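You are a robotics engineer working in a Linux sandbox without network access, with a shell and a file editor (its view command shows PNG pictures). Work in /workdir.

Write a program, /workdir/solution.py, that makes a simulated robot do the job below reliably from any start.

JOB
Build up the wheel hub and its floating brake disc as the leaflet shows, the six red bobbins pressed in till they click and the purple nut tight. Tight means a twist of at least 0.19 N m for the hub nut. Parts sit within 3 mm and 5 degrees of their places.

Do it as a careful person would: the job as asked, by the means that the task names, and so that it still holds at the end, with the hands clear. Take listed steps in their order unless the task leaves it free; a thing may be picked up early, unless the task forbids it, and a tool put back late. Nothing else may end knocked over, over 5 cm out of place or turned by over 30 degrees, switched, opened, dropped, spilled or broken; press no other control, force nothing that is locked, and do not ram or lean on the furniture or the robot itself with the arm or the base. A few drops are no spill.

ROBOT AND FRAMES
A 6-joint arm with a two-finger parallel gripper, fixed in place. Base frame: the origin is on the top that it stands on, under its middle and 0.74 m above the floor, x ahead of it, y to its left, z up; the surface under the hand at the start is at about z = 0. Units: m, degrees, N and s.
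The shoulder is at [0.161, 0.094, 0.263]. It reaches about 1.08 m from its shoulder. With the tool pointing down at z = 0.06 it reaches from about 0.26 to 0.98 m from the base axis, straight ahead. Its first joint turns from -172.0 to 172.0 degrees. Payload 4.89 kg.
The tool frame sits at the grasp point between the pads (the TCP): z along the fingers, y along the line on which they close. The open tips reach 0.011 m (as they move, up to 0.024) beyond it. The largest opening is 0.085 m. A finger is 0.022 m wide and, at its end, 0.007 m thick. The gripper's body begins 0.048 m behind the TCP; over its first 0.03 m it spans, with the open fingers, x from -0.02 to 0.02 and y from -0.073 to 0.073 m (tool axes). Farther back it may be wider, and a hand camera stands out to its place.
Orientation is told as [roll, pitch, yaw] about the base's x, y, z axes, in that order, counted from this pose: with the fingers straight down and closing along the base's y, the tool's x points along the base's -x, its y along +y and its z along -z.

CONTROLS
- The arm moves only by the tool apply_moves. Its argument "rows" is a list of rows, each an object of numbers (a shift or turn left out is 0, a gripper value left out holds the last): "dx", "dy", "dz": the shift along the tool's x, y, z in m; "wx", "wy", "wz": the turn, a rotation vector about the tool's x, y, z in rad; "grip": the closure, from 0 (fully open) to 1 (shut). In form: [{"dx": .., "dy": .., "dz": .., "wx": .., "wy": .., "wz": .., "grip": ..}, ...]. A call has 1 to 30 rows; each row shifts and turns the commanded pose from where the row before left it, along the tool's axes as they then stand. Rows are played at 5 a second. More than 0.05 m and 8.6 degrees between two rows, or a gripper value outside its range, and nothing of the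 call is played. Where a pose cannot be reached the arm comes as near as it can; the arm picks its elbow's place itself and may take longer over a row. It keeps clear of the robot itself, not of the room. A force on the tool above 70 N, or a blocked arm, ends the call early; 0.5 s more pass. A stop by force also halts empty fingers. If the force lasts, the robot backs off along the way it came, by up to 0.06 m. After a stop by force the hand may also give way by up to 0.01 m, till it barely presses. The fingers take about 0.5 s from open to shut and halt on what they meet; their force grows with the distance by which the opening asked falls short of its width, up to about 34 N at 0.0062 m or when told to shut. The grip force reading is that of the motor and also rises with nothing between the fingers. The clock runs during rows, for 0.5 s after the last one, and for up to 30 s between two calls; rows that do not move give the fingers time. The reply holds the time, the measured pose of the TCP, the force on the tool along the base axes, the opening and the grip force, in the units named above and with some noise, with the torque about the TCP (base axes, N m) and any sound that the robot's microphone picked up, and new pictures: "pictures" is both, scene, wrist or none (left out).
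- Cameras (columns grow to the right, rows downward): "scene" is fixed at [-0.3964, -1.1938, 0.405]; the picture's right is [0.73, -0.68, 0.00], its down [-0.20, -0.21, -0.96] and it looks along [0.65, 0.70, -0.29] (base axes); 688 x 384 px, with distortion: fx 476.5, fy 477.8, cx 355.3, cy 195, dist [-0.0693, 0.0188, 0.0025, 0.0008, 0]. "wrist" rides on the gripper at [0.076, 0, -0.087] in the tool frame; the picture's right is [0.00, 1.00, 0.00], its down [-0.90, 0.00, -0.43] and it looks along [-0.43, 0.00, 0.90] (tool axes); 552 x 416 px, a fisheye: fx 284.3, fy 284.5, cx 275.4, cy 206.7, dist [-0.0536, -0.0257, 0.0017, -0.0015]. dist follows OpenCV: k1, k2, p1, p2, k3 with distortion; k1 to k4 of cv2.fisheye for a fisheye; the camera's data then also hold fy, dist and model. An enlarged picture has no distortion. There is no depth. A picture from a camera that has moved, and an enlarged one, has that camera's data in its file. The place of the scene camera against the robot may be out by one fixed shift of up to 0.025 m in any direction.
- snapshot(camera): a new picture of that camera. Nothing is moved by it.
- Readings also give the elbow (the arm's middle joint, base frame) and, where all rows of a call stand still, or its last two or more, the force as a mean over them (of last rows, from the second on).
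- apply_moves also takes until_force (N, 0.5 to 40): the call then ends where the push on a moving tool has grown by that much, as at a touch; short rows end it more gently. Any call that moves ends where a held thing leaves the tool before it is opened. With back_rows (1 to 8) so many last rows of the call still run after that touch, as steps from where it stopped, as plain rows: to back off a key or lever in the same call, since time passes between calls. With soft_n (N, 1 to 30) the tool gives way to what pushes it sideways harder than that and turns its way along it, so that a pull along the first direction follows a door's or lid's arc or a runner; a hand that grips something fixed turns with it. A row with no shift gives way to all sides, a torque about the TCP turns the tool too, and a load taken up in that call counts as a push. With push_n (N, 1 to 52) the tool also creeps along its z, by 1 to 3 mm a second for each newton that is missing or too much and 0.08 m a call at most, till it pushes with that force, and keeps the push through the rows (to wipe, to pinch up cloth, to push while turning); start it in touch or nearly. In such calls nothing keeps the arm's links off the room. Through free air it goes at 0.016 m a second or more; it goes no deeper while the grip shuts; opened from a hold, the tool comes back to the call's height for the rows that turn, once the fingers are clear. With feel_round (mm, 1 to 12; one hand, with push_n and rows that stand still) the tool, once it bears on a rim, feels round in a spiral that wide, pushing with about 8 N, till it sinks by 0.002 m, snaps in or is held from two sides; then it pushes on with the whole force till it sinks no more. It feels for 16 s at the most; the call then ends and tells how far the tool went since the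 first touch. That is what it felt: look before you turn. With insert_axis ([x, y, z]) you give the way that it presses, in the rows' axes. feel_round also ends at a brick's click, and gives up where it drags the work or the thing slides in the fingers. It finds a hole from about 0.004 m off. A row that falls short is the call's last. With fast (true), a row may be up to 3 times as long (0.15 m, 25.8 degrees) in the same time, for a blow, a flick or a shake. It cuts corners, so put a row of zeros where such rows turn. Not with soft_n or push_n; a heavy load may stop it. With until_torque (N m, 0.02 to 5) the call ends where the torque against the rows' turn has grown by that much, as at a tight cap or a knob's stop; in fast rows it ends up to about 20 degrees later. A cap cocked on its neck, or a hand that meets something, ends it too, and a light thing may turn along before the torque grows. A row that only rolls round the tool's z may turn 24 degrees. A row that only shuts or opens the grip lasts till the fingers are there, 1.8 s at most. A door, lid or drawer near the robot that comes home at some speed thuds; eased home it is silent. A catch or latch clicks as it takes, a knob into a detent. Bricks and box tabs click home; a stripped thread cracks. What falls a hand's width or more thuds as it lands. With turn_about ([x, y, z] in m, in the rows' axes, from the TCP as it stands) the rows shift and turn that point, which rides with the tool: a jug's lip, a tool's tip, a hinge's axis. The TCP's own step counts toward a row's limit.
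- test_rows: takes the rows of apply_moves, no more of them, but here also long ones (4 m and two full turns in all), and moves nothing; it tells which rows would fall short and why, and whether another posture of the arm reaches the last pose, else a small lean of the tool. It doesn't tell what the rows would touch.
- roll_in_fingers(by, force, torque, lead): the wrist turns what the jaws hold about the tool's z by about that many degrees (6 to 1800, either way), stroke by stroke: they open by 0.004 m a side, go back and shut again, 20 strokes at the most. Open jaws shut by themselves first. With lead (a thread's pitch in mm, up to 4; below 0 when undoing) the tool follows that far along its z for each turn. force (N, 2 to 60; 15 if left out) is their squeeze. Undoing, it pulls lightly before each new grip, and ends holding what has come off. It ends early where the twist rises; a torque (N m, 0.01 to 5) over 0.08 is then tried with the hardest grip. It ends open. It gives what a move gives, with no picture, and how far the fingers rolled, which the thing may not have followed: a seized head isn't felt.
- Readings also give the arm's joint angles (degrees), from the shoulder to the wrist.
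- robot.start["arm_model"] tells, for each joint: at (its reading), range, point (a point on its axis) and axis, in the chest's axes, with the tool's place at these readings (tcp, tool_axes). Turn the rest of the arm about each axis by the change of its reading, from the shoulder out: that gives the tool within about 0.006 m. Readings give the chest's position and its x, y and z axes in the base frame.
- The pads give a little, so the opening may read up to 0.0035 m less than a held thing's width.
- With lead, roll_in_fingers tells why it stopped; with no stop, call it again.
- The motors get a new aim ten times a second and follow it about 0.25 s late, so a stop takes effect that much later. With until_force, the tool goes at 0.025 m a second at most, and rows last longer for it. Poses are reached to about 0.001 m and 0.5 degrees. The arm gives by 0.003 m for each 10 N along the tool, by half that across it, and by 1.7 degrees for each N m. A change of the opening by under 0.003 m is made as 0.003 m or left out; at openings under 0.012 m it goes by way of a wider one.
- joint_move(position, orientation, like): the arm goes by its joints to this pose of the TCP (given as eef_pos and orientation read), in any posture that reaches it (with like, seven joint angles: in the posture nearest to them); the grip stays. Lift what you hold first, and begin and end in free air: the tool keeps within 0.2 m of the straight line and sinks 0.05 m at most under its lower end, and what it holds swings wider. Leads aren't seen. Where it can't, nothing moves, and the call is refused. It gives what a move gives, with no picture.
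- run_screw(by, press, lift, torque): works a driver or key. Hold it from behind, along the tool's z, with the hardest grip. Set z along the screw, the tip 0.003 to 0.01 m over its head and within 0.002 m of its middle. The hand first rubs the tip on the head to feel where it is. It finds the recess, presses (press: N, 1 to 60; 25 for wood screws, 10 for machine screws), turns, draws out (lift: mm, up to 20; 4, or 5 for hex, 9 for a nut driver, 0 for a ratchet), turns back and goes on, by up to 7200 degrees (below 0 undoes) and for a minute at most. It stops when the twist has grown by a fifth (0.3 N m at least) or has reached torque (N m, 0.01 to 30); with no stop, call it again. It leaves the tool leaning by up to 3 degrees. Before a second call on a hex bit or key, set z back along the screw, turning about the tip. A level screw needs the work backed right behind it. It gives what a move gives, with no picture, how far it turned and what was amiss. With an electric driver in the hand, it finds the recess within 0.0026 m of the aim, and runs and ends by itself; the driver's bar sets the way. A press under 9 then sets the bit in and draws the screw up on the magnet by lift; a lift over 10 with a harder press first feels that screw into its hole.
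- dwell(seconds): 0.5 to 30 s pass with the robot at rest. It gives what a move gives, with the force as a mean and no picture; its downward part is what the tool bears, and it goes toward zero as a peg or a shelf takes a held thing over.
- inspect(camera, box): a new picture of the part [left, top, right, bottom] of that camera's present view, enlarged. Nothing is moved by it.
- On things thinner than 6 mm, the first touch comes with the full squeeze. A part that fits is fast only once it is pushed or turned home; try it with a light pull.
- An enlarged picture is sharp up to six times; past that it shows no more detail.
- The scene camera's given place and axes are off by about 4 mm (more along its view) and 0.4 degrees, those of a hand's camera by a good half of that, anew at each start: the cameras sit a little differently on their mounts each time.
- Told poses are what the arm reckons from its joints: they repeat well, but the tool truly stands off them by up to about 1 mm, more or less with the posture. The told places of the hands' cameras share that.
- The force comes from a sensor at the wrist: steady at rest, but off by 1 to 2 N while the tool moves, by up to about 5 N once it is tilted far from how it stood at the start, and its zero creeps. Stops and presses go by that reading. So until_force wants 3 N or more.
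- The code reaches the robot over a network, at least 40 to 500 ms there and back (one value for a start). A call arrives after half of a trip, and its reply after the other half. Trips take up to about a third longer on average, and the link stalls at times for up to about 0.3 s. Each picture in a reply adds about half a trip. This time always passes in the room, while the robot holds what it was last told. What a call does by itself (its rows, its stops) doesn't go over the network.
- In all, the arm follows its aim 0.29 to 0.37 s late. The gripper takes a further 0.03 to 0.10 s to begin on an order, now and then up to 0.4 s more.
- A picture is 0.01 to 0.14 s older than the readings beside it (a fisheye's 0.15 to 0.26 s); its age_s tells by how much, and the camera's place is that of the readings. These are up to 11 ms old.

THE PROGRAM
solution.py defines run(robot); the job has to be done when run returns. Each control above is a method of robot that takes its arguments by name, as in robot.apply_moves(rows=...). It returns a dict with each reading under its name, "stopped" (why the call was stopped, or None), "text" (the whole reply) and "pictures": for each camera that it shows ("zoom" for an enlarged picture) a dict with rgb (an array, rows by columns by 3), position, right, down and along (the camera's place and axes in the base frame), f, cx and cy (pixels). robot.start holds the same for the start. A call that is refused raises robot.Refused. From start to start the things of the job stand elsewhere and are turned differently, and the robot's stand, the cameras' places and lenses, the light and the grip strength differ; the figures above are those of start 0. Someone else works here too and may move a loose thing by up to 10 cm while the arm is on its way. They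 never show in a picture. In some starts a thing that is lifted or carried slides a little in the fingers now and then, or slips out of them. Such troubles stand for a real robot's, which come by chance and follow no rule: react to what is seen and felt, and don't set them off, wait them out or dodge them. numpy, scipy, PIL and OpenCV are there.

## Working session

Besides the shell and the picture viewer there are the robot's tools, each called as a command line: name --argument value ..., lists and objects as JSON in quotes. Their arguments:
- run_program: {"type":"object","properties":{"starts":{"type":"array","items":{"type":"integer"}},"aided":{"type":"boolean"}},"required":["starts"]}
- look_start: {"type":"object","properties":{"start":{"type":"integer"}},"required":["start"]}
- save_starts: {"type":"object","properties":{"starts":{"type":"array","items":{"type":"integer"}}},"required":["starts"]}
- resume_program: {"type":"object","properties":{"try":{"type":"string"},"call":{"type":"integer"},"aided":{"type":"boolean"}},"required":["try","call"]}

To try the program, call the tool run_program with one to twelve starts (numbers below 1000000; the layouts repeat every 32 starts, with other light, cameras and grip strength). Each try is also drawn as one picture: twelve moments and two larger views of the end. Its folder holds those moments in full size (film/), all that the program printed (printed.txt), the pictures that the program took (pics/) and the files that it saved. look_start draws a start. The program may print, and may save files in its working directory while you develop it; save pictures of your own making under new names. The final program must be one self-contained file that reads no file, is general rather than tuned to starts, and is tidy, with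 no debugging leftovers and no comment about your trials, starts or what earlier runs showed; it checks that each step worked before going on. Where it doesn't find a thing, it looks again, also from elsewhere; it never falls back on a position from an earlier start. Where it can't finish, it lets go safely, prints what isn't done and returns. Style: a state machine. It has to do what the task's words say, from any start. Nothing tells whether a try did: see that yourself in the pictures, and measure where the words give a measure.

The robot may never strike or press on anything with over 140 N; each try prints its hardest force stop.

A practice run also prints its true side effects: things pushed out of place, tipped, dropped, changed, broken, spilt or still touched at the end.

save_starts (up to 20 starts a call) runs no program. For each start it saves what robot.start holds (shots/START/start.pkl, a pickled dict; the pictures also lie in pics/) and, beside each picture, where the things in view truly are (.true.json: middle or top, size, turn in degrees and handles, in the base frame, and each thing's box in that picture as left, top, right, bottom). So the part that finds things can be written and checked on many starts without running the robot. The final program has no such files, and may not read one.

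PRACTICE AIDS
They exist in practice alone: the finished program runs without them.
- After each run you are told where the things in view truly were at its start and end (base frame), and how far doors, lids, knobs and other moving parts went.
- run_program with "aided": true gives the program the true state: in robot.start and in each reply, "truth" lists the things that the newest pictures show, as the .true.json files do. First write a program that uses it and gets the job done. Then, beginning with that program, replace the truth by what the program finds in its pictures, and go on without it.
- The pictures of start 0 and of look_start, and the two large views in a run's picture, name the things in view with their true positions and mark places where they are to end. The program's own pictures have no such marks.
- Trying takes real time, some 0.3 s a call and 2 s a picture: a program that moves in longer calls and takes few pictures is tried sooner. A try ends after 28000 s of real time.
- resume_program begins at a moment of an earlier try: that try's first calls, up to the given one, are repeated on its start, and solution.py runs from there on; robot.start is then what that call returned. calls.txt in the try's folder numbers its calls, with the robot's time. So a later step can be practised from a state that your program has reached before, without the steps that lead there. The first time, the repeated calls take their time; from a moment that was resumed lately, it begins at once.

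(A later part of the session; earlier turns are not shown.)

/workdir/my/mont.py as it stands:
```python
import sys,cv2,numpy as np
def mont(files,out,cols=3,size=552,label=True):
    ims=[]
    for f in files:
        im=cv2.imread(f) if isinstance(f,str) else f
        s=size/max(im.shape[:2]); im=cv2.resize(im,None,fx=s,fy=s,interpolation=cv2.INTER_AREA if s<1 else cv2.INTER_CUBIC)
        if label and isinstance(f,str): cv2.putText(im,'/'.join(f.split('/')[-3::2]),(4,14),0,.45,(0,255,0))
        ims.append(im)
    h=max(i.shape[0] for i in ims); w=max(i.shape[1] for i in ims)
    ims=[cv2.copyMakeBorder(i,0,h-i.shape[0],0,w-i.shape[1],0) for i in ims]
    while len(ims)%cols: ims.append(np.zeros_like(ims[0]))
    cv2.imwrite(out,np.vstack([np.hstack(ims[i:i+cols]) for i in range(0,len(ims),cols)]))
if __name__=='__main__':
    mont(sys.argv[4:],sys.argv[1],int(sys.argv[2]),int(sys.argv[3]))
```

View /workdir/my/a.png

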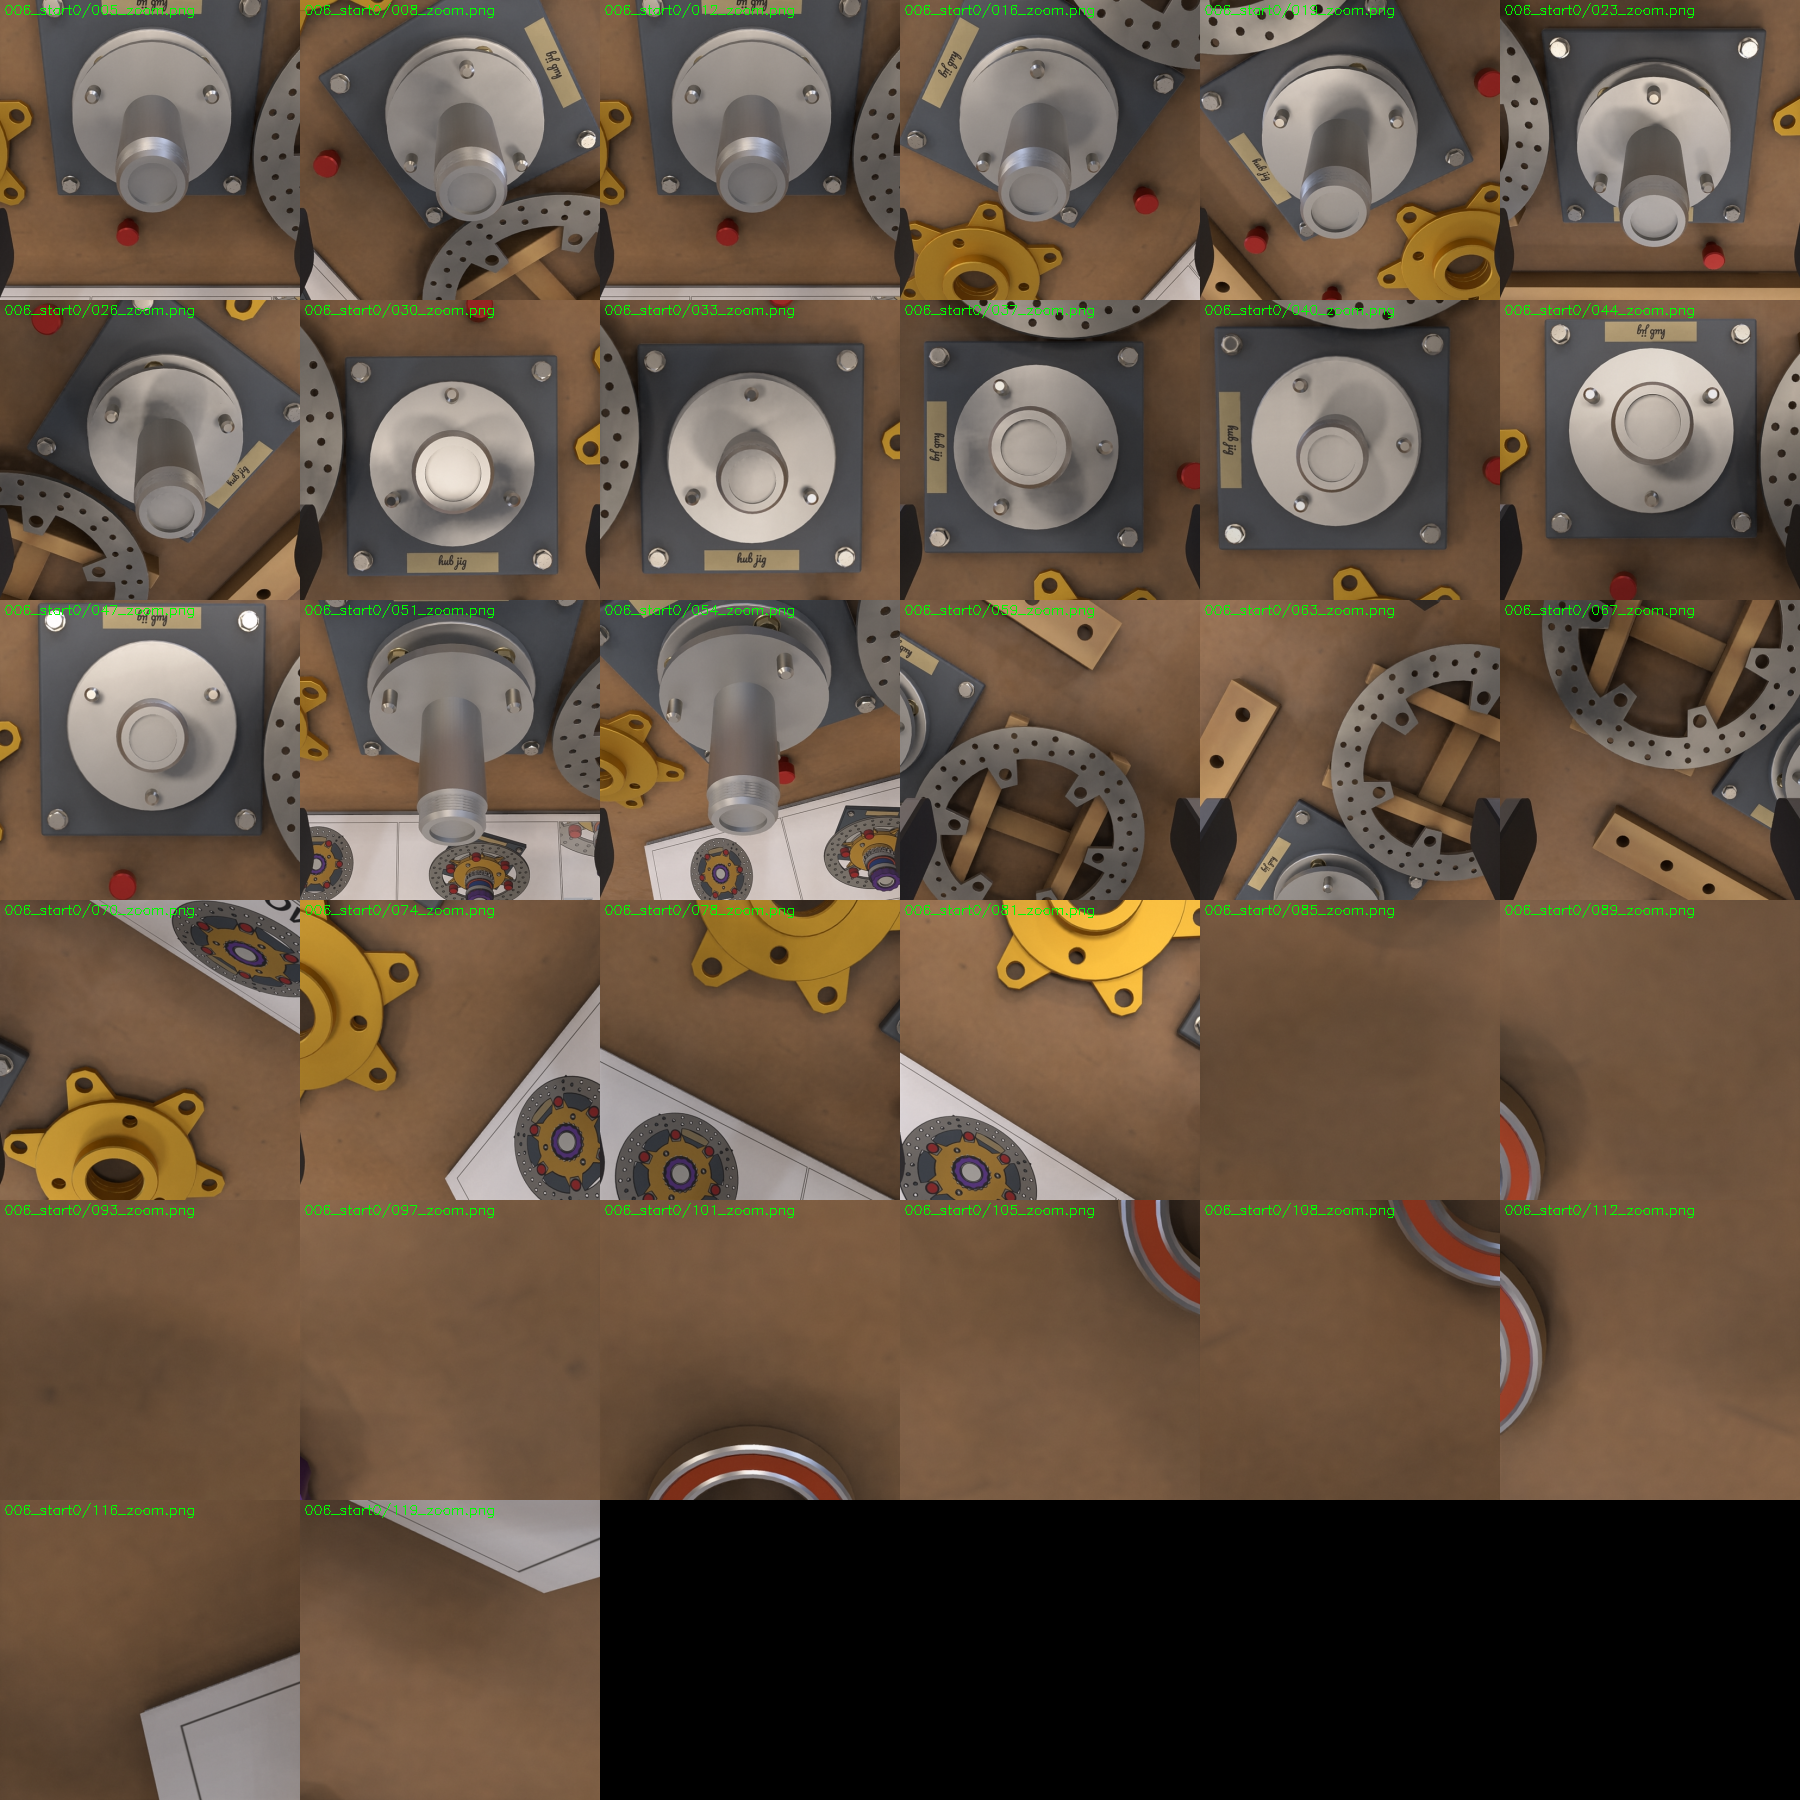

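View /workdir/my/b.png

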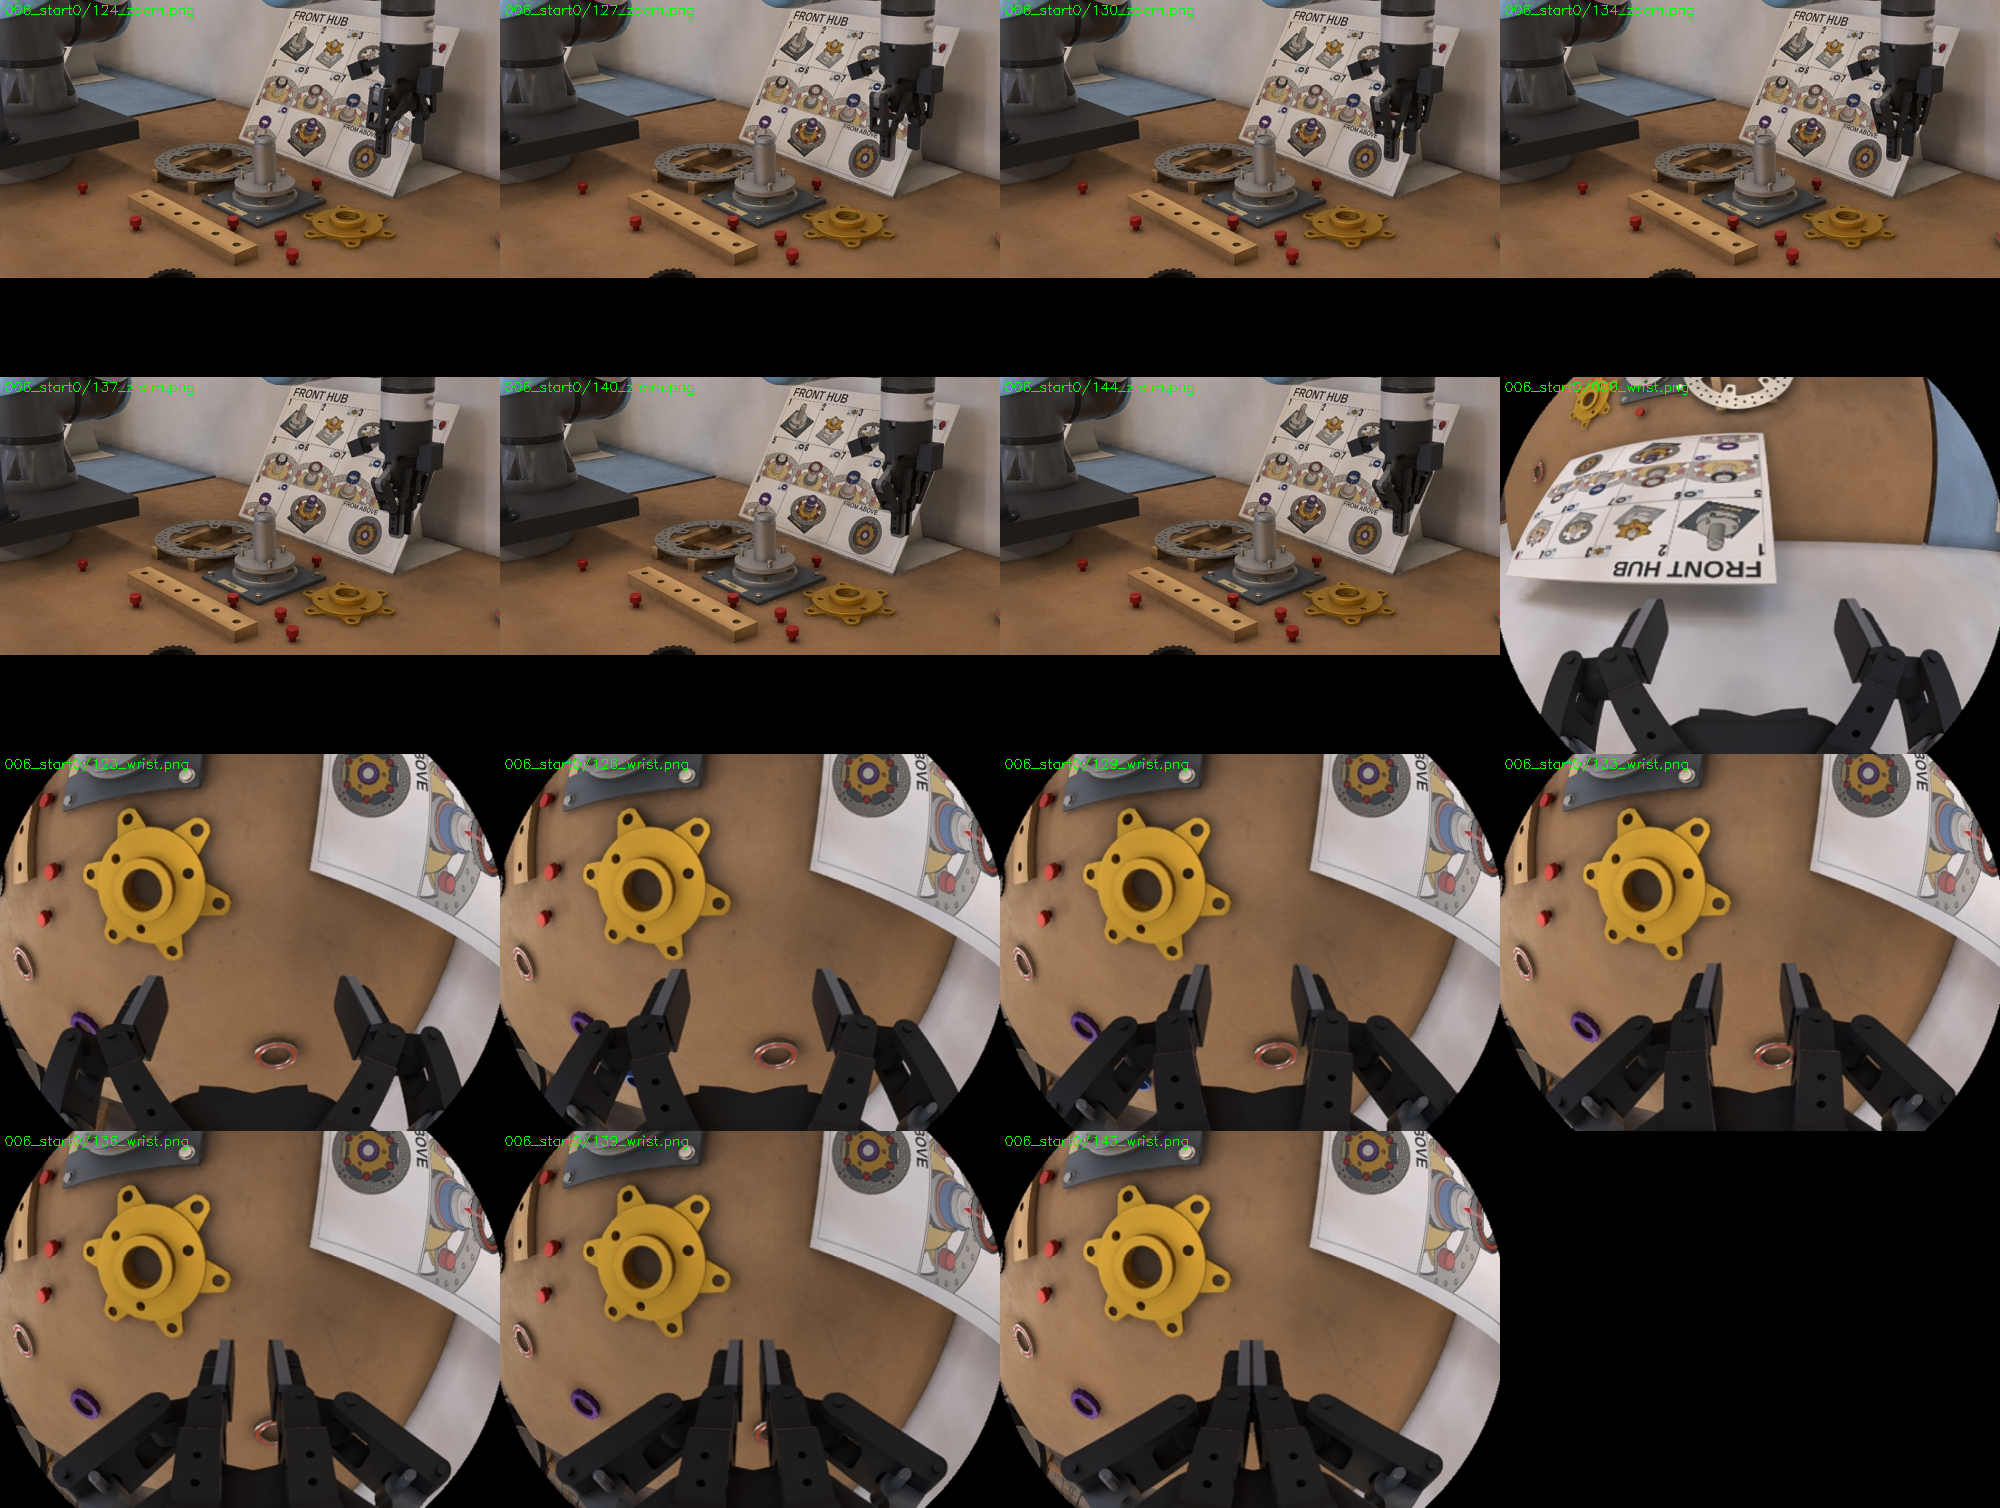

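```bash
cd /workdir; python3 -c "
import pickle
d=pickle.load(open('runs/006_start0/cal0.pkl','rb'))
for t,z,r in d: print(t,r['time'],r['eef_pos'],r['orientation'],r['joint angles'],r['stopped'],r['contact_force'])
print(d[16][2]['text']); print(d[3][2].keys())
"; python3 my/mont.py my/a.png 2 688 runs/006_start0/film/*1[0-2]*  runs/006_start0/film/*09*; ls runs/006_start0/film
```

```text
hub 3.9 [0.2124, -0.4598, 0.179] [0.1, -0.1, 0.0] [-87.8, 9.9, 0.0, 121.8, 131.6, 89.9, -87.8] None [0.3, -0.3, 0.7]
hub 7.6 [0.2265, -0.4837, 0.1792] [0.2, 0.0, 59.8] [-86.1, 13.2, 0.0, 117.5, 130.6, 90.2, -145.9] None [-0.1, 0.4, -0.1]
hub 11.3 [0.2125, -0.4599, 0.179] [0.0, -0.1, -0.1] [-87.8, 9.9, 0.0, 121.8, 131.6, 89.9, -87.7] None [0.0, -0.4, 0.1]
hub 15.1 [0.2264, -0.4362, 0.1791] [-0.1, -0.2, -59.8] [-85.8, 7.6, 0.0, 124.6, 132.4, 90.1, -26.0] None [-0.3, -0.6, -0.3]
hub 18.8 [0.2535, -0.4364, 0.1796] [-0.2, 0.1, -119.9] [-82.4, 9.0, 0.0, 122.7, 131.5, 90.1, 37.5] None [-0.2, 0.3, -0.3]
hub 22.6 [0.2673, -0.4598, 0.1793] [-0.4, 0.0, 179.8] [-81.2, 12.4, 0.0, 118.5, 130.5, 89.9, 99.0] None [0.4, 0.4, -0.5]
hub 26.1 [0.2554, -0.4823, 0.1795] [-0.2, -0.2, 125.2] [-82.9, 14.2, 0.0, 116.0, 129.9, 89.9, 151.9] None [0.0, 0.2, -0.1]
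hub 29.8 [0.2104, -0.46, 0.1489] [0.1, 25.0, 179.7] [-100.9, 12.4, 0.0, 127.8, 135.4, 65.5, 78.4] None [0.2, -0.1, 0.2]
hub 32.8 [0.2319, -0.4594, 0.2909] [0.2, 19.9, 179.8] [-95.6, -1.0, 0.0, 116.1, 113.4, 70.2, 84.3] None [-0.2, -0.2, -0.4]
hub 37.3 [0.2395, -0.49, 0.1489] [0.0, 25.2, -89.9] [-85.6, 27.5, 0.0, 98.3, 100.7, 88.2, 3.9] None [0.4, 0.8, -0.4]
hub 40.3 [0.2399, -0.4676, 0.291] [-0.1, 19.8, -90.0] [-85.2, 13.2, 0.0, 95.3, 88.7, 88.4, 4.5] None [0.1, 0.3, -0.5]
hub 44.8 [0.2702, -0.4601, 0.1493] [0.2, 25.2, 0.0] [-69.7, 22.1, 0.0, 111.8, 124.5, 113.4, -67.7] None [0.2, 0.1, 0.1]
hub 47.8 [0.2471, -0.4597, 0.2908] [0.2, 20.2, 0.1] [-74.1, 7.8, 0.0, 105.6, 107.5, 109.3, -73.2] None [-0.3, 0.3, -0.7]
hub 51.1 [0.1601, -0.4598, 0.1561] [0.0, -25.0, -0.2] [-107.3, 10.7, 0.0, 127.4, 130.3, 66.2, -108.7] None [-0.3, -0.2, 0.9]
hub 54.0 [0.1787, -0.4283, 0.1562] [0.0, -25.3, -27.8] [-106.5, 4.3, 0.0, 140.6, 150.1, 65.2, -77.6] None [-1.0, -0.5, 0.8]
disc 59.5 [0.1561, -0.3265, 0.1858] [-0.2, 10.0, 32.1] [-90.6, -11.7, 0.0, 144.2, 138.1, 98.3, -123.0] None [0.1, -0.2, 0.2]
disc 64.1 [0.1599, -0.309, 0.1849] [-0.2, 9.9, -57.7] [-91.9, -8.8, 0.0, 137.6, 120.7, 95.7, -33.8] None [-0.2, -0.2, 0.0]
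disc 68.6 [0.1775, -0.313, 0.1857] [0.2, 10.1, -147.8] [-99.3, -12.2, 0.0, 140.5, 121.7, 82.3, 48.1] None [-0.1, 0.4, 0.0]
carrier 72.4 [0.3679, -0.57, 0.139] [-0.2, 0.1, -147.8] [-73.6, 32.1, 0.0, 95.9, 127.8, 90.0, 74.2] None [-0.4, 0.6, -0.1]
carrier 76.9 [0.3293, -0.5617, 0.14] [0.3, -0.1, -57.9] [-76.9, 29.2, 0.0, 100.7, 130.0, 89.7, -19.0] None [0.4, 0.3, -0.1]
carrier 81.5 [0.3208, -0.5999, 0.1397] [0.2, -0.1, 32.3] [-78.3, 32.8, 0.0, 94.7, 127.2, 90.0, -110.6] None [-0.3, 0.5, -0.2]
carrier 84.4 [0.3698, -0.5691, 0.1391] [-0.1, 25.0, 32.1] [-64.3, 34.6, 0.0, 96.8, 134.5, 114.8, -97.1] None [-0.6, 0.3, 0.1]
ring 88.2 [0.0902, -0.7103, 0.0713] [-0.2, 0.0, 12.3] [-98.4, 44.5, 0.0, 85.7, 130.4, 90.0, -110.8] None [-0.2, 0.4, 0.1]
ring 93.7 [0.0862, -0.7135, 0.0716] [-0.1, 0.0, -117.9] [-98.7, 44.9, 0.0, 84.8, 129.7, 90.1, 19.3] None [-0.2, 0.2, -0.2]
bearing 99.2 [0.2039, -0.7948, 0.0714] [0.1, 0.2, 12.2] [-89.2, 56.0, 0.0, 62.5, 118.4, 90.2, -101.4] None [-0.3, 0.2, 0.0]
bearing 104.8 [0.1997, -0.7982, 0.0717] [-0.1, 0.1, -117.8] [-89.6, 56.4, 0.0, 61.7, 117.9, 90.0, 28.2] None [-0.1, 0.7, 0.2]
nut 110.3 [0.34, -0.8172, 0.0729] [0.0, 0.3, 12.0] [-79.9, 64.6, 0.0, 44.9, 109.5, 90.3, -91.9] None [-0.8, 0.4, 0.2]
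nut 115.9 [0.3356, -0.8203, 0.073] [0.0, 0.0, -118.1] [-80.3, 64.8, 0.0, 44.3, 109.2, 90.0, 37.7] None [-0.2, 0.6, 0.2]
spacer 120.6 [0.4137, -0.8559, 0.0743] [-0.3, -0.2, -26.1] [-75.8, 85.0, 0.0, 2.6, 88.0, 90.1, -49.7] None [-0.2, 0.2, 0.0]
spacer 126.2 [0.4089, -0.856, 0.074] [0.3, -0.2, -156.0] [-76.1, 82.4, 0.0, 8.3, 91.0, 90.2, 79.9] None [0.0, -0.1, -0.2]
bobbin 131.9 [0.3747, -0.5794, 0.0738] [-0.1, -0.2, -26.0] [-73.2, 39.1, 0.0, 96.0, 135.3, 90.0, -47.2] None [-0.2, -0.2, 0.3]
bobbin 137.4 [0.3695, -0.5787, 0.0741] [0.4, -0.1, -156.0] [-73.6, 38.7, 0.0, 96.8, 135.9, 90.1, 82.3] None [-0.1, 0.4, 0.3]
time: 64.1
eef_pos: [0.1599, -0.309, 0.1849]
orientation: [-0.2, 9.9, -57.7]
contact_force: [-0.2, -0.2, 0.0]
moment: [0.04, -0.02, -0.02]
opening: 0.0851
grasp_force: 0.1
joint angles: [-91.9, -8.8, 0.0, 137.6, 120.7, 95.7, -33.8]
elbow: [0.069, 0.0649, 0.6829]
joints allow a turn about the tool's z of: [200.0, -140.0]
chest position: [-0.0001, 0.0001, 0.2627]
chest axes: [[1.0, 0.0, 0.0], [0.0, 1.0, 0.0], [0.0, 0.0, 1.0]]
dict_keys(['stopped', 'text', 'time', 'eef_pos', 'orientation', 'contact_force', 'moment', 'opening', 'grasp_force', 'joint angles', 'elbow', "joints allow a turn about the tool's z of", 'chest position', 'chest axes'])
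00_0s.png
01_11s.png
02_30s.png
03_45s.png
04_58s.png
05_70s.png
06_88s.png
07_99s.png
08_110s.png
09_126s.png
10_149s.png
11_159s.png
```

```bash
cd /workdir; cat > my/ba.py <<'E'
import numpy as np, cv2, pickle, json
from scipy.spatial.transform import Rotation as Rot
from scipy.optimize import least_squares
from scipy.ndimage import map_coordinates
def load(f):
    d=json.load(open(f.replace('.png','.json'))); d={k:(np.array(v) if isinstance(v,list) else v) for k,v in d.items()}
    d['rgb']=cv2.imread(f)[...,::-1].copy(); return d
def pose(p,cal):
    A=np.array([p['right'],p['down'],p['along']]).T
    return p['position']+A@cal[:3], A@Rot.from_rotvec(cal[3:6]).as_matrix()
def proj(p,cal,P):
    c,A=pose(p,cal); q=(P-c)@A
    return q[:,:2]/q[:,2:]*p['f']+[p['cx'],p['cy']]
def back(p,cal,uv,z):
    c,A=pose(p,cal); uv=np.atleast_2d(uv); d=np.c_[(uv-[p['cx'],p['cy']])/p['f'],np.ones(len(uv))]@A.T
    return c+d*((z-c[2])/d[:,2])[:,None]
def circle(x,y,z,r,n=60):
    a=np.arange(n)*2*np.pi/n
    return np.c_[x+r*np.cos(a),y+r*np.sin(a),np.full(n,z)],np.c_[-np.sin(a),np.cos(a),0*a]
def line(a,b,n=20):
    a,b=np.array(a,float),np.array(b,float); t=np.linspace(.08,.92,n)[:,None]
    return a+t*(b-a),np.tile((b-a)/np.linalg.norm(b-a),(n,1))
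def rect(x,y,z,w,h,n=20):
    c=[(x-w/2,y-h/2,z),(x+w/2,y-h/2,z),(x+w/2,y+h/2,z),(x-w/2,y+h/2,z)]
    L=[line(c[i],c[(i+1)%4],n) for i in range(4)]
    return np.vstack([l[0] for l in L]),np.vstack([l[1] for l in L])
def edges(p,uv,n,win):
    if 'sm' not in p: p['sm']=cv2.GaussianBlur(p['rgb'].astype(np.float32),(0,0),0.8)
    s=np.arange(-win-1,win+1.01,.5); xy=uv[:,None]+s[None,:,None]*n[:,None]
    pr=cv2.remap(p['sm'],xy[...,0].astype(np.float32),xy[...,1].astype(np.float32),cv2.INTER_LINEAR,borderMode=cv2.BORDER_REPLICATE)
    g=np.linalg.norm(pr[:,2:]-pr[:,:-2],axis=2); s=s[1:-1]
    i=np.clip(g.argmax(1),1,len(s)-2); k=np.arange(len(g)); a,b,c=g[k,i-1],g[k,i],g[k,i+1]
    off=s[i]+.25*(a-c)/np.minimum(a-2*b+c,-1e-6)
    h,w=p['sm'].shape[:2]
    ok=(b>=a)&(b>=c)&(b>6)&(uv[:,0]>4)&(uv[:,0]<w-5)&(uv[:,1]>4)&(uv[:,1]<h-5)
    return off,ok
def hidden(P,c,cyls):
    h=np.zeros(len(P),bool)
    for x,y,r,z0,z1 in cyls:
        for z in np.linspace(z0,z1,12):
            t=(z-P[:,2])/(c[2]-P[:,2]); Q=P+t[:,None]*(c-P)
            h|=(t>0.003)&(np.hypot(Q[:,0]-x,Q[:,1]-y)<r)
    return h
def fit(views,model,par,free,wins=(12,8,5,3,2,2),out=None,cols=4):
    """model(par,i)->(P,T,cyls); par dict incl c0..c5"""
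    cal=lambda q:np.array([q['c%d'%i] for i in range(6)])
    for win in wins:
        obs=[]
        for i,p in enumerate(views):
            P,T,cy=model(par,i); uv=proj(p,cal(par),P); t=proj(p,cal(par),P+1e-4*T)-uv; t/=np.linalg.norm(t,axis=1)[:,None]; n=np.c_[t[:,1],-t[:,0]]
            off,ok=edges(p,uv,n,win); ok&=~hidden(P,pose(p,cal(par))[0],cy)
            obs.append((uv+off[:,None]*n,n,ok))
        def res(x):
            q=dict(par); q.update(zip(free,x/1000)); o=[]
            for i,(p,(e,n,ok)) in enumerate(zip(views,obs)):
                o.append(((proj(p,cal(q),model(q,i)[0])-e)*n).sum(1)[ok])
            return np.concatenate(o)
        s=least_squares(res,np.array([par[k] for k in free])*1000,loss='cauchy',f_scale=max(.5,win/4),max_nfev=15)
        par.update(zip(free,s.x/1000))
    print('median res px',np.median(abs(s.fun)).round(3),len(s.fun))
    print({k:round(par[k]*1000,2) for k in free})
    if out:
        from mont import mont
        ims=[]
        for i,(p,(e,n,ok)) in enumerate(zip(views,obs)):
            im=p['rgb'][...,::-1].copy()
            for u,o in zip(proj(p,cal(par),model(par,i)[0]),ok): cv2.circle(im,tuple(int(round(v*16)) for v in u),14,(0,255,0) if o else (255,0,255),-1,cv2.LINE_AA,4)
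            ims.append(im)
        mont(ims,out,cols,552)
    return par
def place(parts,x,y,yaw):
    R=Rot.from_euler('z',yaw).as_matrix()
    return np.vstack([p[0] for p in parts])@R.T+[x,y,0],np.vstack([p[1] for p in parts])@R.T
def tri(views,uvs,cal):
    A=np.zeros((3,3));b=np.zeros(3)
    for p,uv in zip(views,uvs):
        c,_=pose(p,cal); d=back(p,cal,uv,0)[0]-c; d/=np.linalg.norm(d); M=np.eye(3)-np.outer(d,d); A+=M;b+=M@c
    return np.linalg.solve(A,b)
E
cat > my/ba_hub.py <<'E'
import sys; sys.path.insert(0,'my')
from ba import *
d=pickle.load(open('runs/006_start0/cal0.pkl','rb'))
V=[z for t,z,r in d if t=='hub']
z6=np.zeros(6);s=552/300
print('top',tri([V[0],V[5],V[13],V[7]],np.array([[152,184],[153,218],[152,222],[153,173]])*s,z6))
print('stud',tri([V[0],V[5],V[13],V[11]],np.array([[93,96],[208,187],[90,106],[90,94]])*s,z6))
p=load('runs/005_start0/pics/009_zoom.png')
print(back(p,z6,[[77,26],[481,28],[480,445],[77,443],[191,31],[366,31],[366,69],[191,69]],0.008).round(4))
for z in (.03,.04): print(back(p,z6,[[121,238],[437,238]],z).round(4))
print(back(p,z6,[[200,220],[208,220],[226,218],[336,218],[352,220],[361,220]],0.108).round(4))
E
python3 my/ba_hub.py
```

```text
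top [ 0.22973218 -0.46030266  0.10487961]
stud [ 0.20875808 -0.49381044  0.04394036]
[[ 0.1536 -0.5289  0.008 ]
 [ 0.1539 -0.3901  0.008 ]
 [ 0.297  -0.3902  0.008 ]
 [ 0.2967 -0.5283  0.008 ]
 [ 0.1552 -0.4897  0.008 ]
 [ 0.155  -0.4296  0.008 ]
 [ 0.1681 -0.4296  0.008 ]
 [ 0.1683 -0.4897  0.008 ]]
[[ 0.2276 -0.5086  0.03  ]
 [ 0.2273 -0.4101  0.03  ]]
[[ 0.2282 -0.5064  0.04  ]
 [ 0.2279 -0.4123  0.04  ]]
[[ 0.2283 -0.4754  0.108 ]
 [ 0.2283 -0.4738  0.108 ]
 [ 0.2279 -0.4702  0.108 ]
 [ 0.2278 -0.448   0.108 ]
 [ 0.2282 -0.4448  0.108 ]
 [ 0.2282 -0.443   0.108 ]]
```

```bash
cd /workdir; cat > my/ba_hub.py <<'E'
import sys; sys.path.insert(0,'my')
from ba import *
d=pickle.load(open('runs/006_start0/cal0.pkl','rb'))
V=[z for t,z,r in d if t=='hub']
par=dict(x=.23,y=-.46,yaw=0,fr=.049,fz=.032,rr=.0112,tz=.106,tr=.015,pw=.14,ph=.14,px=-.003,pz=.008,lx=-.067,lw=.013,lh=.06,lz=.0082,**{'c%d'%i:0. for i in range(6)})
def model(q,i):
    parts=[circle(0,0,q['fz'],q['fr'],90),circle(0,0,q['tz'],q['rr']),rect(q['lx'],0,q['lz'],q['lw'],q['lh'],15),rect(q['px'],0,q['pz'],q['pw'],q['ph'],25)]
    P,T=place(parts,q['x'],q['y'],q['yaw'])
    return P,T,[(q['x'],q['y'],.018,.03,.1),(q['x'],q['y'],.05,.01,.03)]
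C=['c%d'%i for i in range(6)]
par=fit(V,model,par,['x','y','yaw','fr','fz','tz','px','lx']+C[:3],wins=(16,12,8))
par=fit(V,model,par,[k for k in par if k!='tr'],wins=(8,5,3,2,2),out='my/a.png')
pickle.dump(par,open('my/hubpar.pkl','wb'))
E
time python3 my/ba_hub.py
```

```text
median res px 0.586 3673
{'x': np.float64(229.31), 'y': np.float64(-460.33), 'yaw': np.float64(1.23), 'fr': np.float64(48.26), 'fz': np.float64(36.23), 'tz': np.float64(110.83), 'px': np.float64(-0.47), 'lx': np.float64(-66.33), 'c0': np.float64(-0.84), 'c1': np.float64(1.46), 'c2': np.float64(-0.62)}
median res px 0.257 3384
{'x': np.float64(229.33), 'y': np.float64(-460.33), 'yaw': np.float64(-1.11), 'fr': np.float64(48.04), 'fz': np.float64(36.28), 'rr': np.float64(11.01), 'tz': np.float64(110.78), 'pw': np.float64(143.06), 'ph': np.float64(140.05), 'px': np.float64(-1.55), 'pz': np.float64(6.68), 'lx': np.float64(-66.05), 'lw': np.float64(13.06), 'lh': np.float64(60.09), 'lz': np.float64(8.56), 'c0': np.float64(-1.2), 'c1': np.float64(1.39), 'c2': np.float64(0.19), 'c3': np.float64(-0.12), 'c4': np.float64(1.46), 'c5': np.float64(1.62)}
real	0m5.926s
user	0m8.366s
sys	0m0.248s
```

View /workdir/my/a.png

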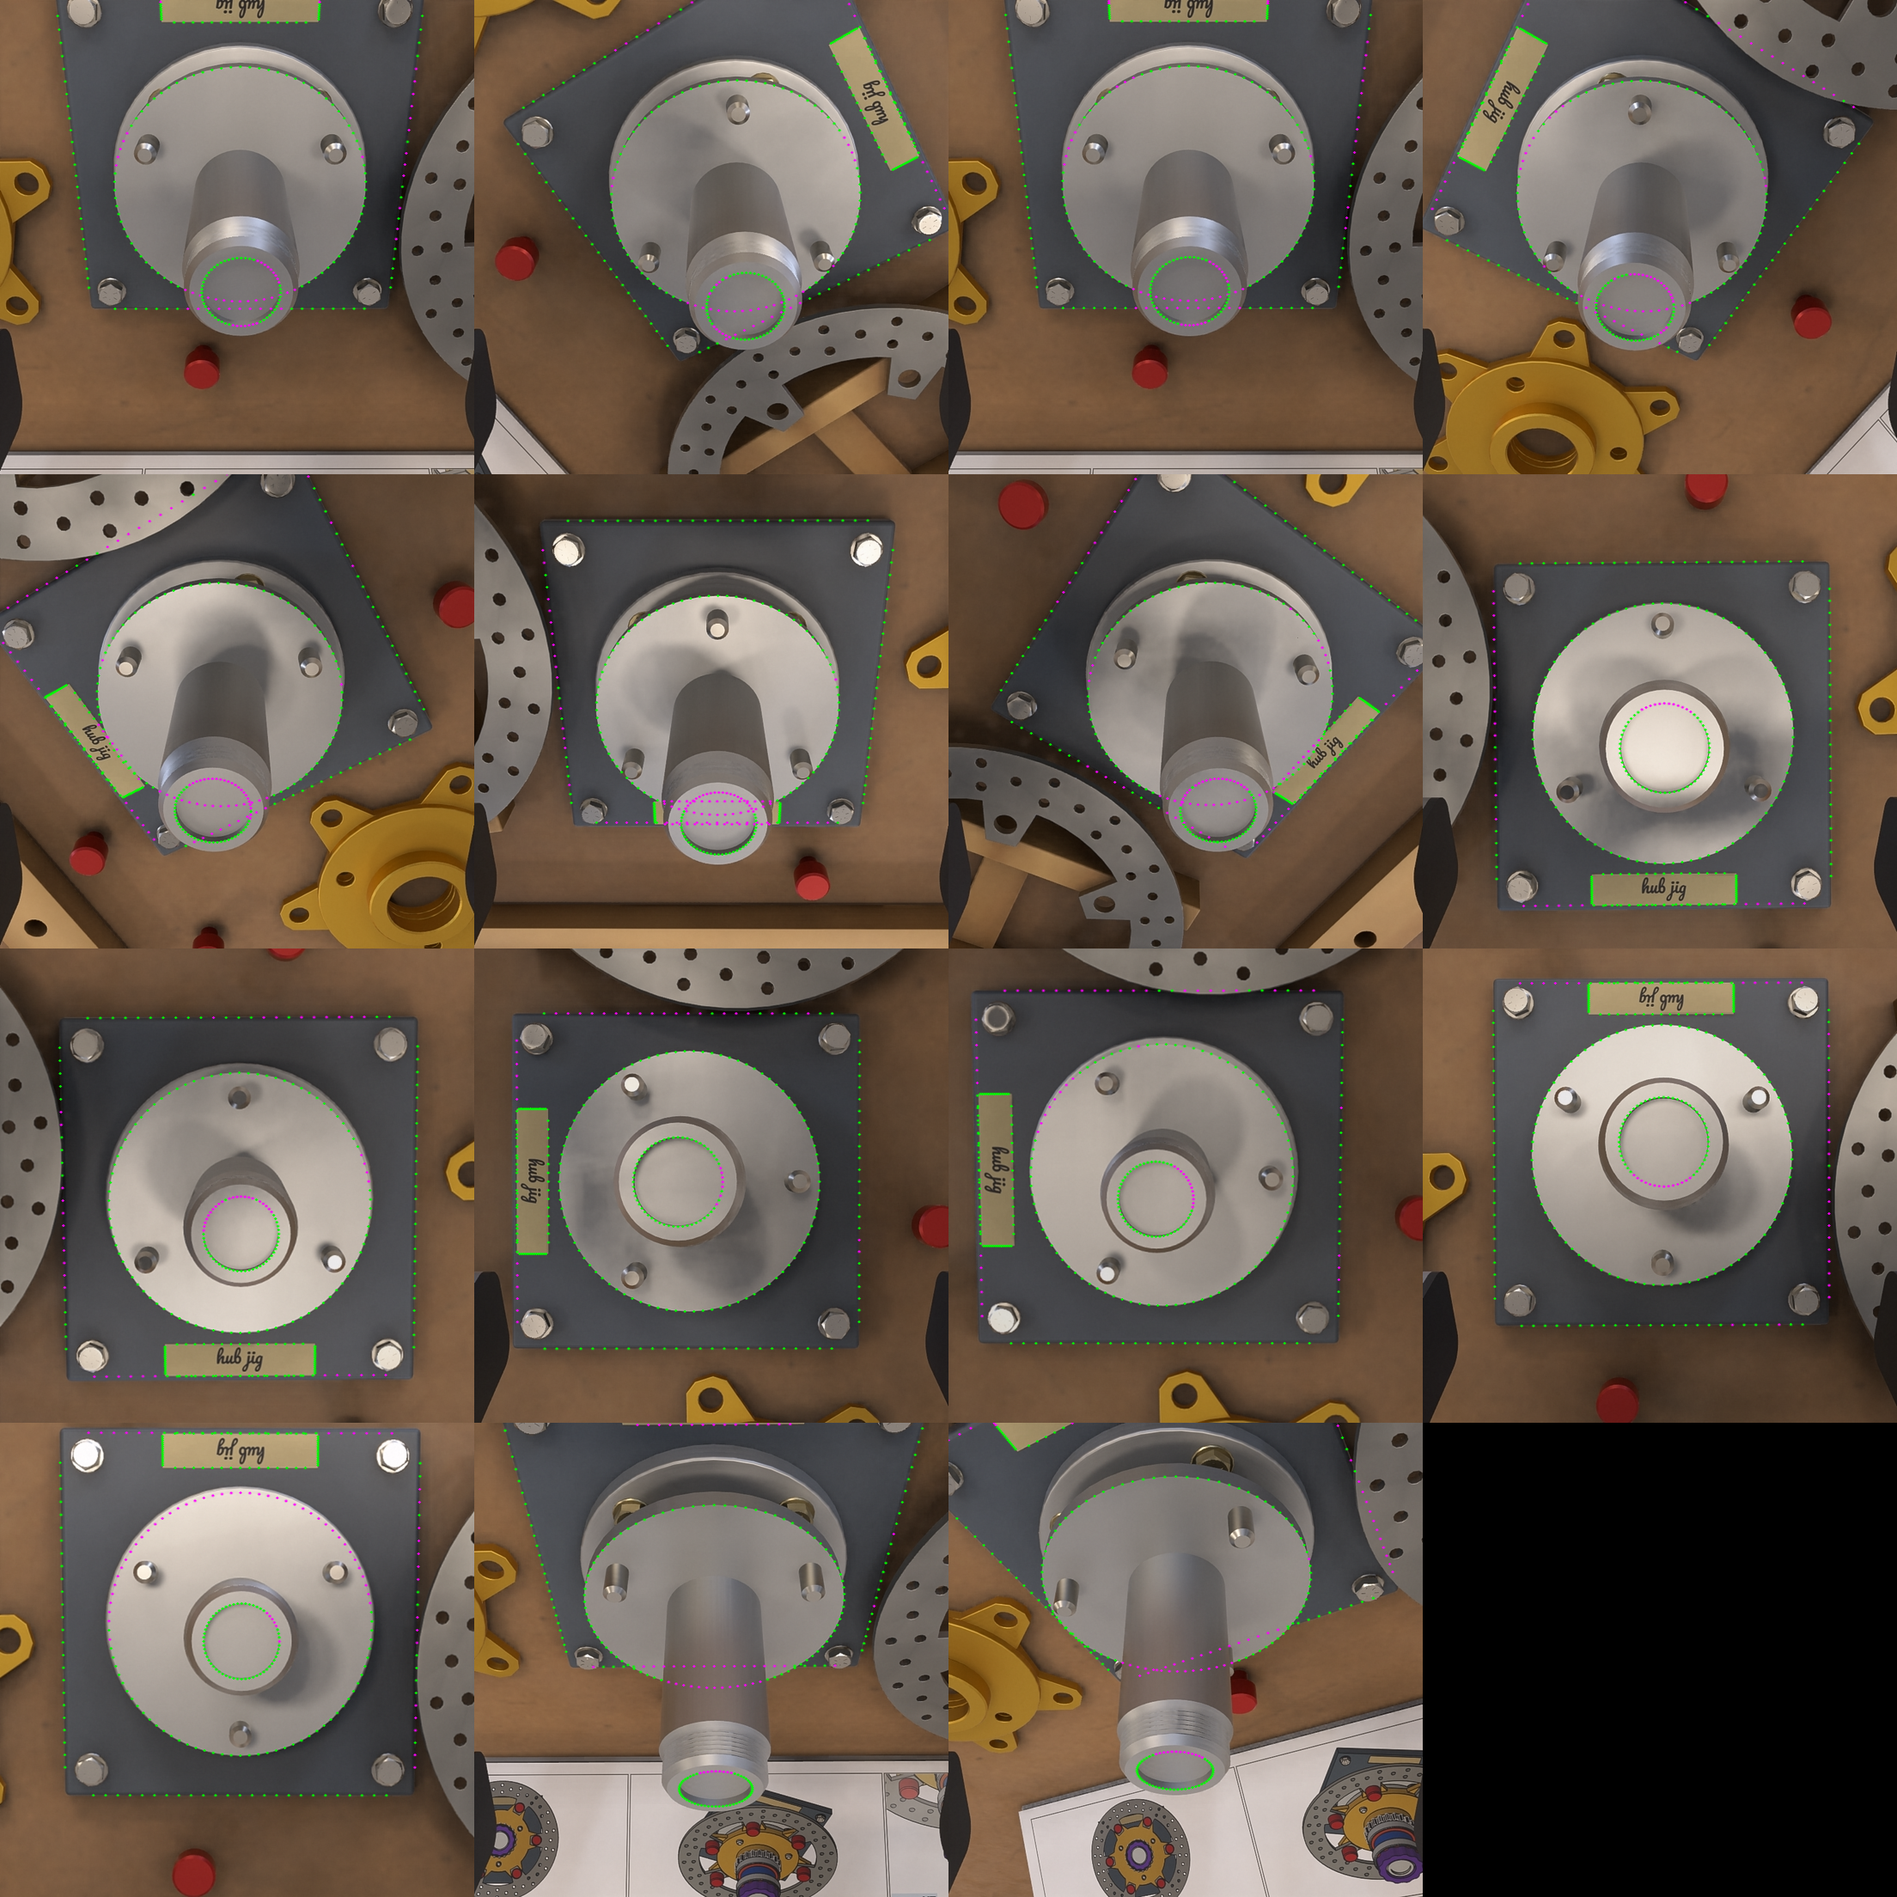

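```bash
cd /workdir; cat > my/ba2.py <<'E'
import sys; sys.path.insert(0,'my')
from ba import *
from mont import mont
hp=pickle.load(open('my/hubpar.pkl','rb')); cal=np.array([hp['c%d'%i] for i in range(6)])
d=pickle.load(open('runs/006_start0/cal0.pkl','rb'))
V=[z for t,z,r in d if t=='hub']
L=lambda i:load(f'runs/005_start0/pics/{i:03d}_zoom.png')
def side(p,c,w,z0,z1,s=8000):
    # vertical plane through c, square to the view
    cam,_=pose(p,cal); v=np.array(c[:2])-cam[:2]; v/=np.linalg.norm(v); t=np.array([v[1],-v[0]])
    u,z=np.meshgrid(np.arange(-w,w,1/s),np.arange(z1,z0,-1/s))
    P=np.c_[c[0]+u.ravel()*t[0],c[1]+u.ravel()*t[1],z.ravel()]
    uv=proj(p,cal,P).reshape(*u.shape,2).astype(np.float32)
    im=cv2.remap(p['rgb'][...,::-1].copy(),uv[...,0],uv[...,1],cv2.INTER_CUBIC)
    for k in range(int(np.ceil(z0*1000)),int(z1*1000)+1):
        y=int((z1-k/1000)*s); cv2.line(im,(0,y),(20 if k%5==0 else 8,y),(0,255,0))
        if k%5==0: cv2.putText(im,str(k),(22,y+4),0,.4,(0,255,0))
    for k in range(-int(w*1000),int(w*1000)+1):
        x=int((w+k/1000)*s); cv2.line(im,(x,0),(x,20 if k%5==0 else 8),(0,255,0))
        if k%5==0: cv2.putText(im,str(k),(x-6,32),0,.4,(0,255,0))
    return im
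H=[hp['x'],hp['y']]
cv2.imwrite('my/a.png',side(L(39),H,.06,0.0,.13,10000))
cv2.imwrite('my/b.png',side(L(31),[.1194,-.6405],.015,-.005,.027,25000))
# studs, top face
def model(q,i):
    parts=[circle(q['sr']*np.cos(a),q['sr']*np.sin(a),q['sz'],q['st'],16) for a in np.radians([0,120,240])]+[circle(0,0,q['tz'],q['tr'])]
    P,T=place(parts,q['x'],q['y'],q['yaw'])
    return P,T,[(q['x'],q['y'],.018,.03,.1)]
par=dict(hp,sr=.038,sz=.049,st=.0022,tr=.0148)
fit(V,model,par,['sr','sz','st','tr'],wins=(5,3,2,2),out='my/c.png')
E
python3 my/ba2.py
```

```text
median res px 0.302 1393
{'sr': np.float64(39.02), 'sz': np.float64(48.85), 'st': np.float64(2.51), 'tr': np.float64(14.53)}
```

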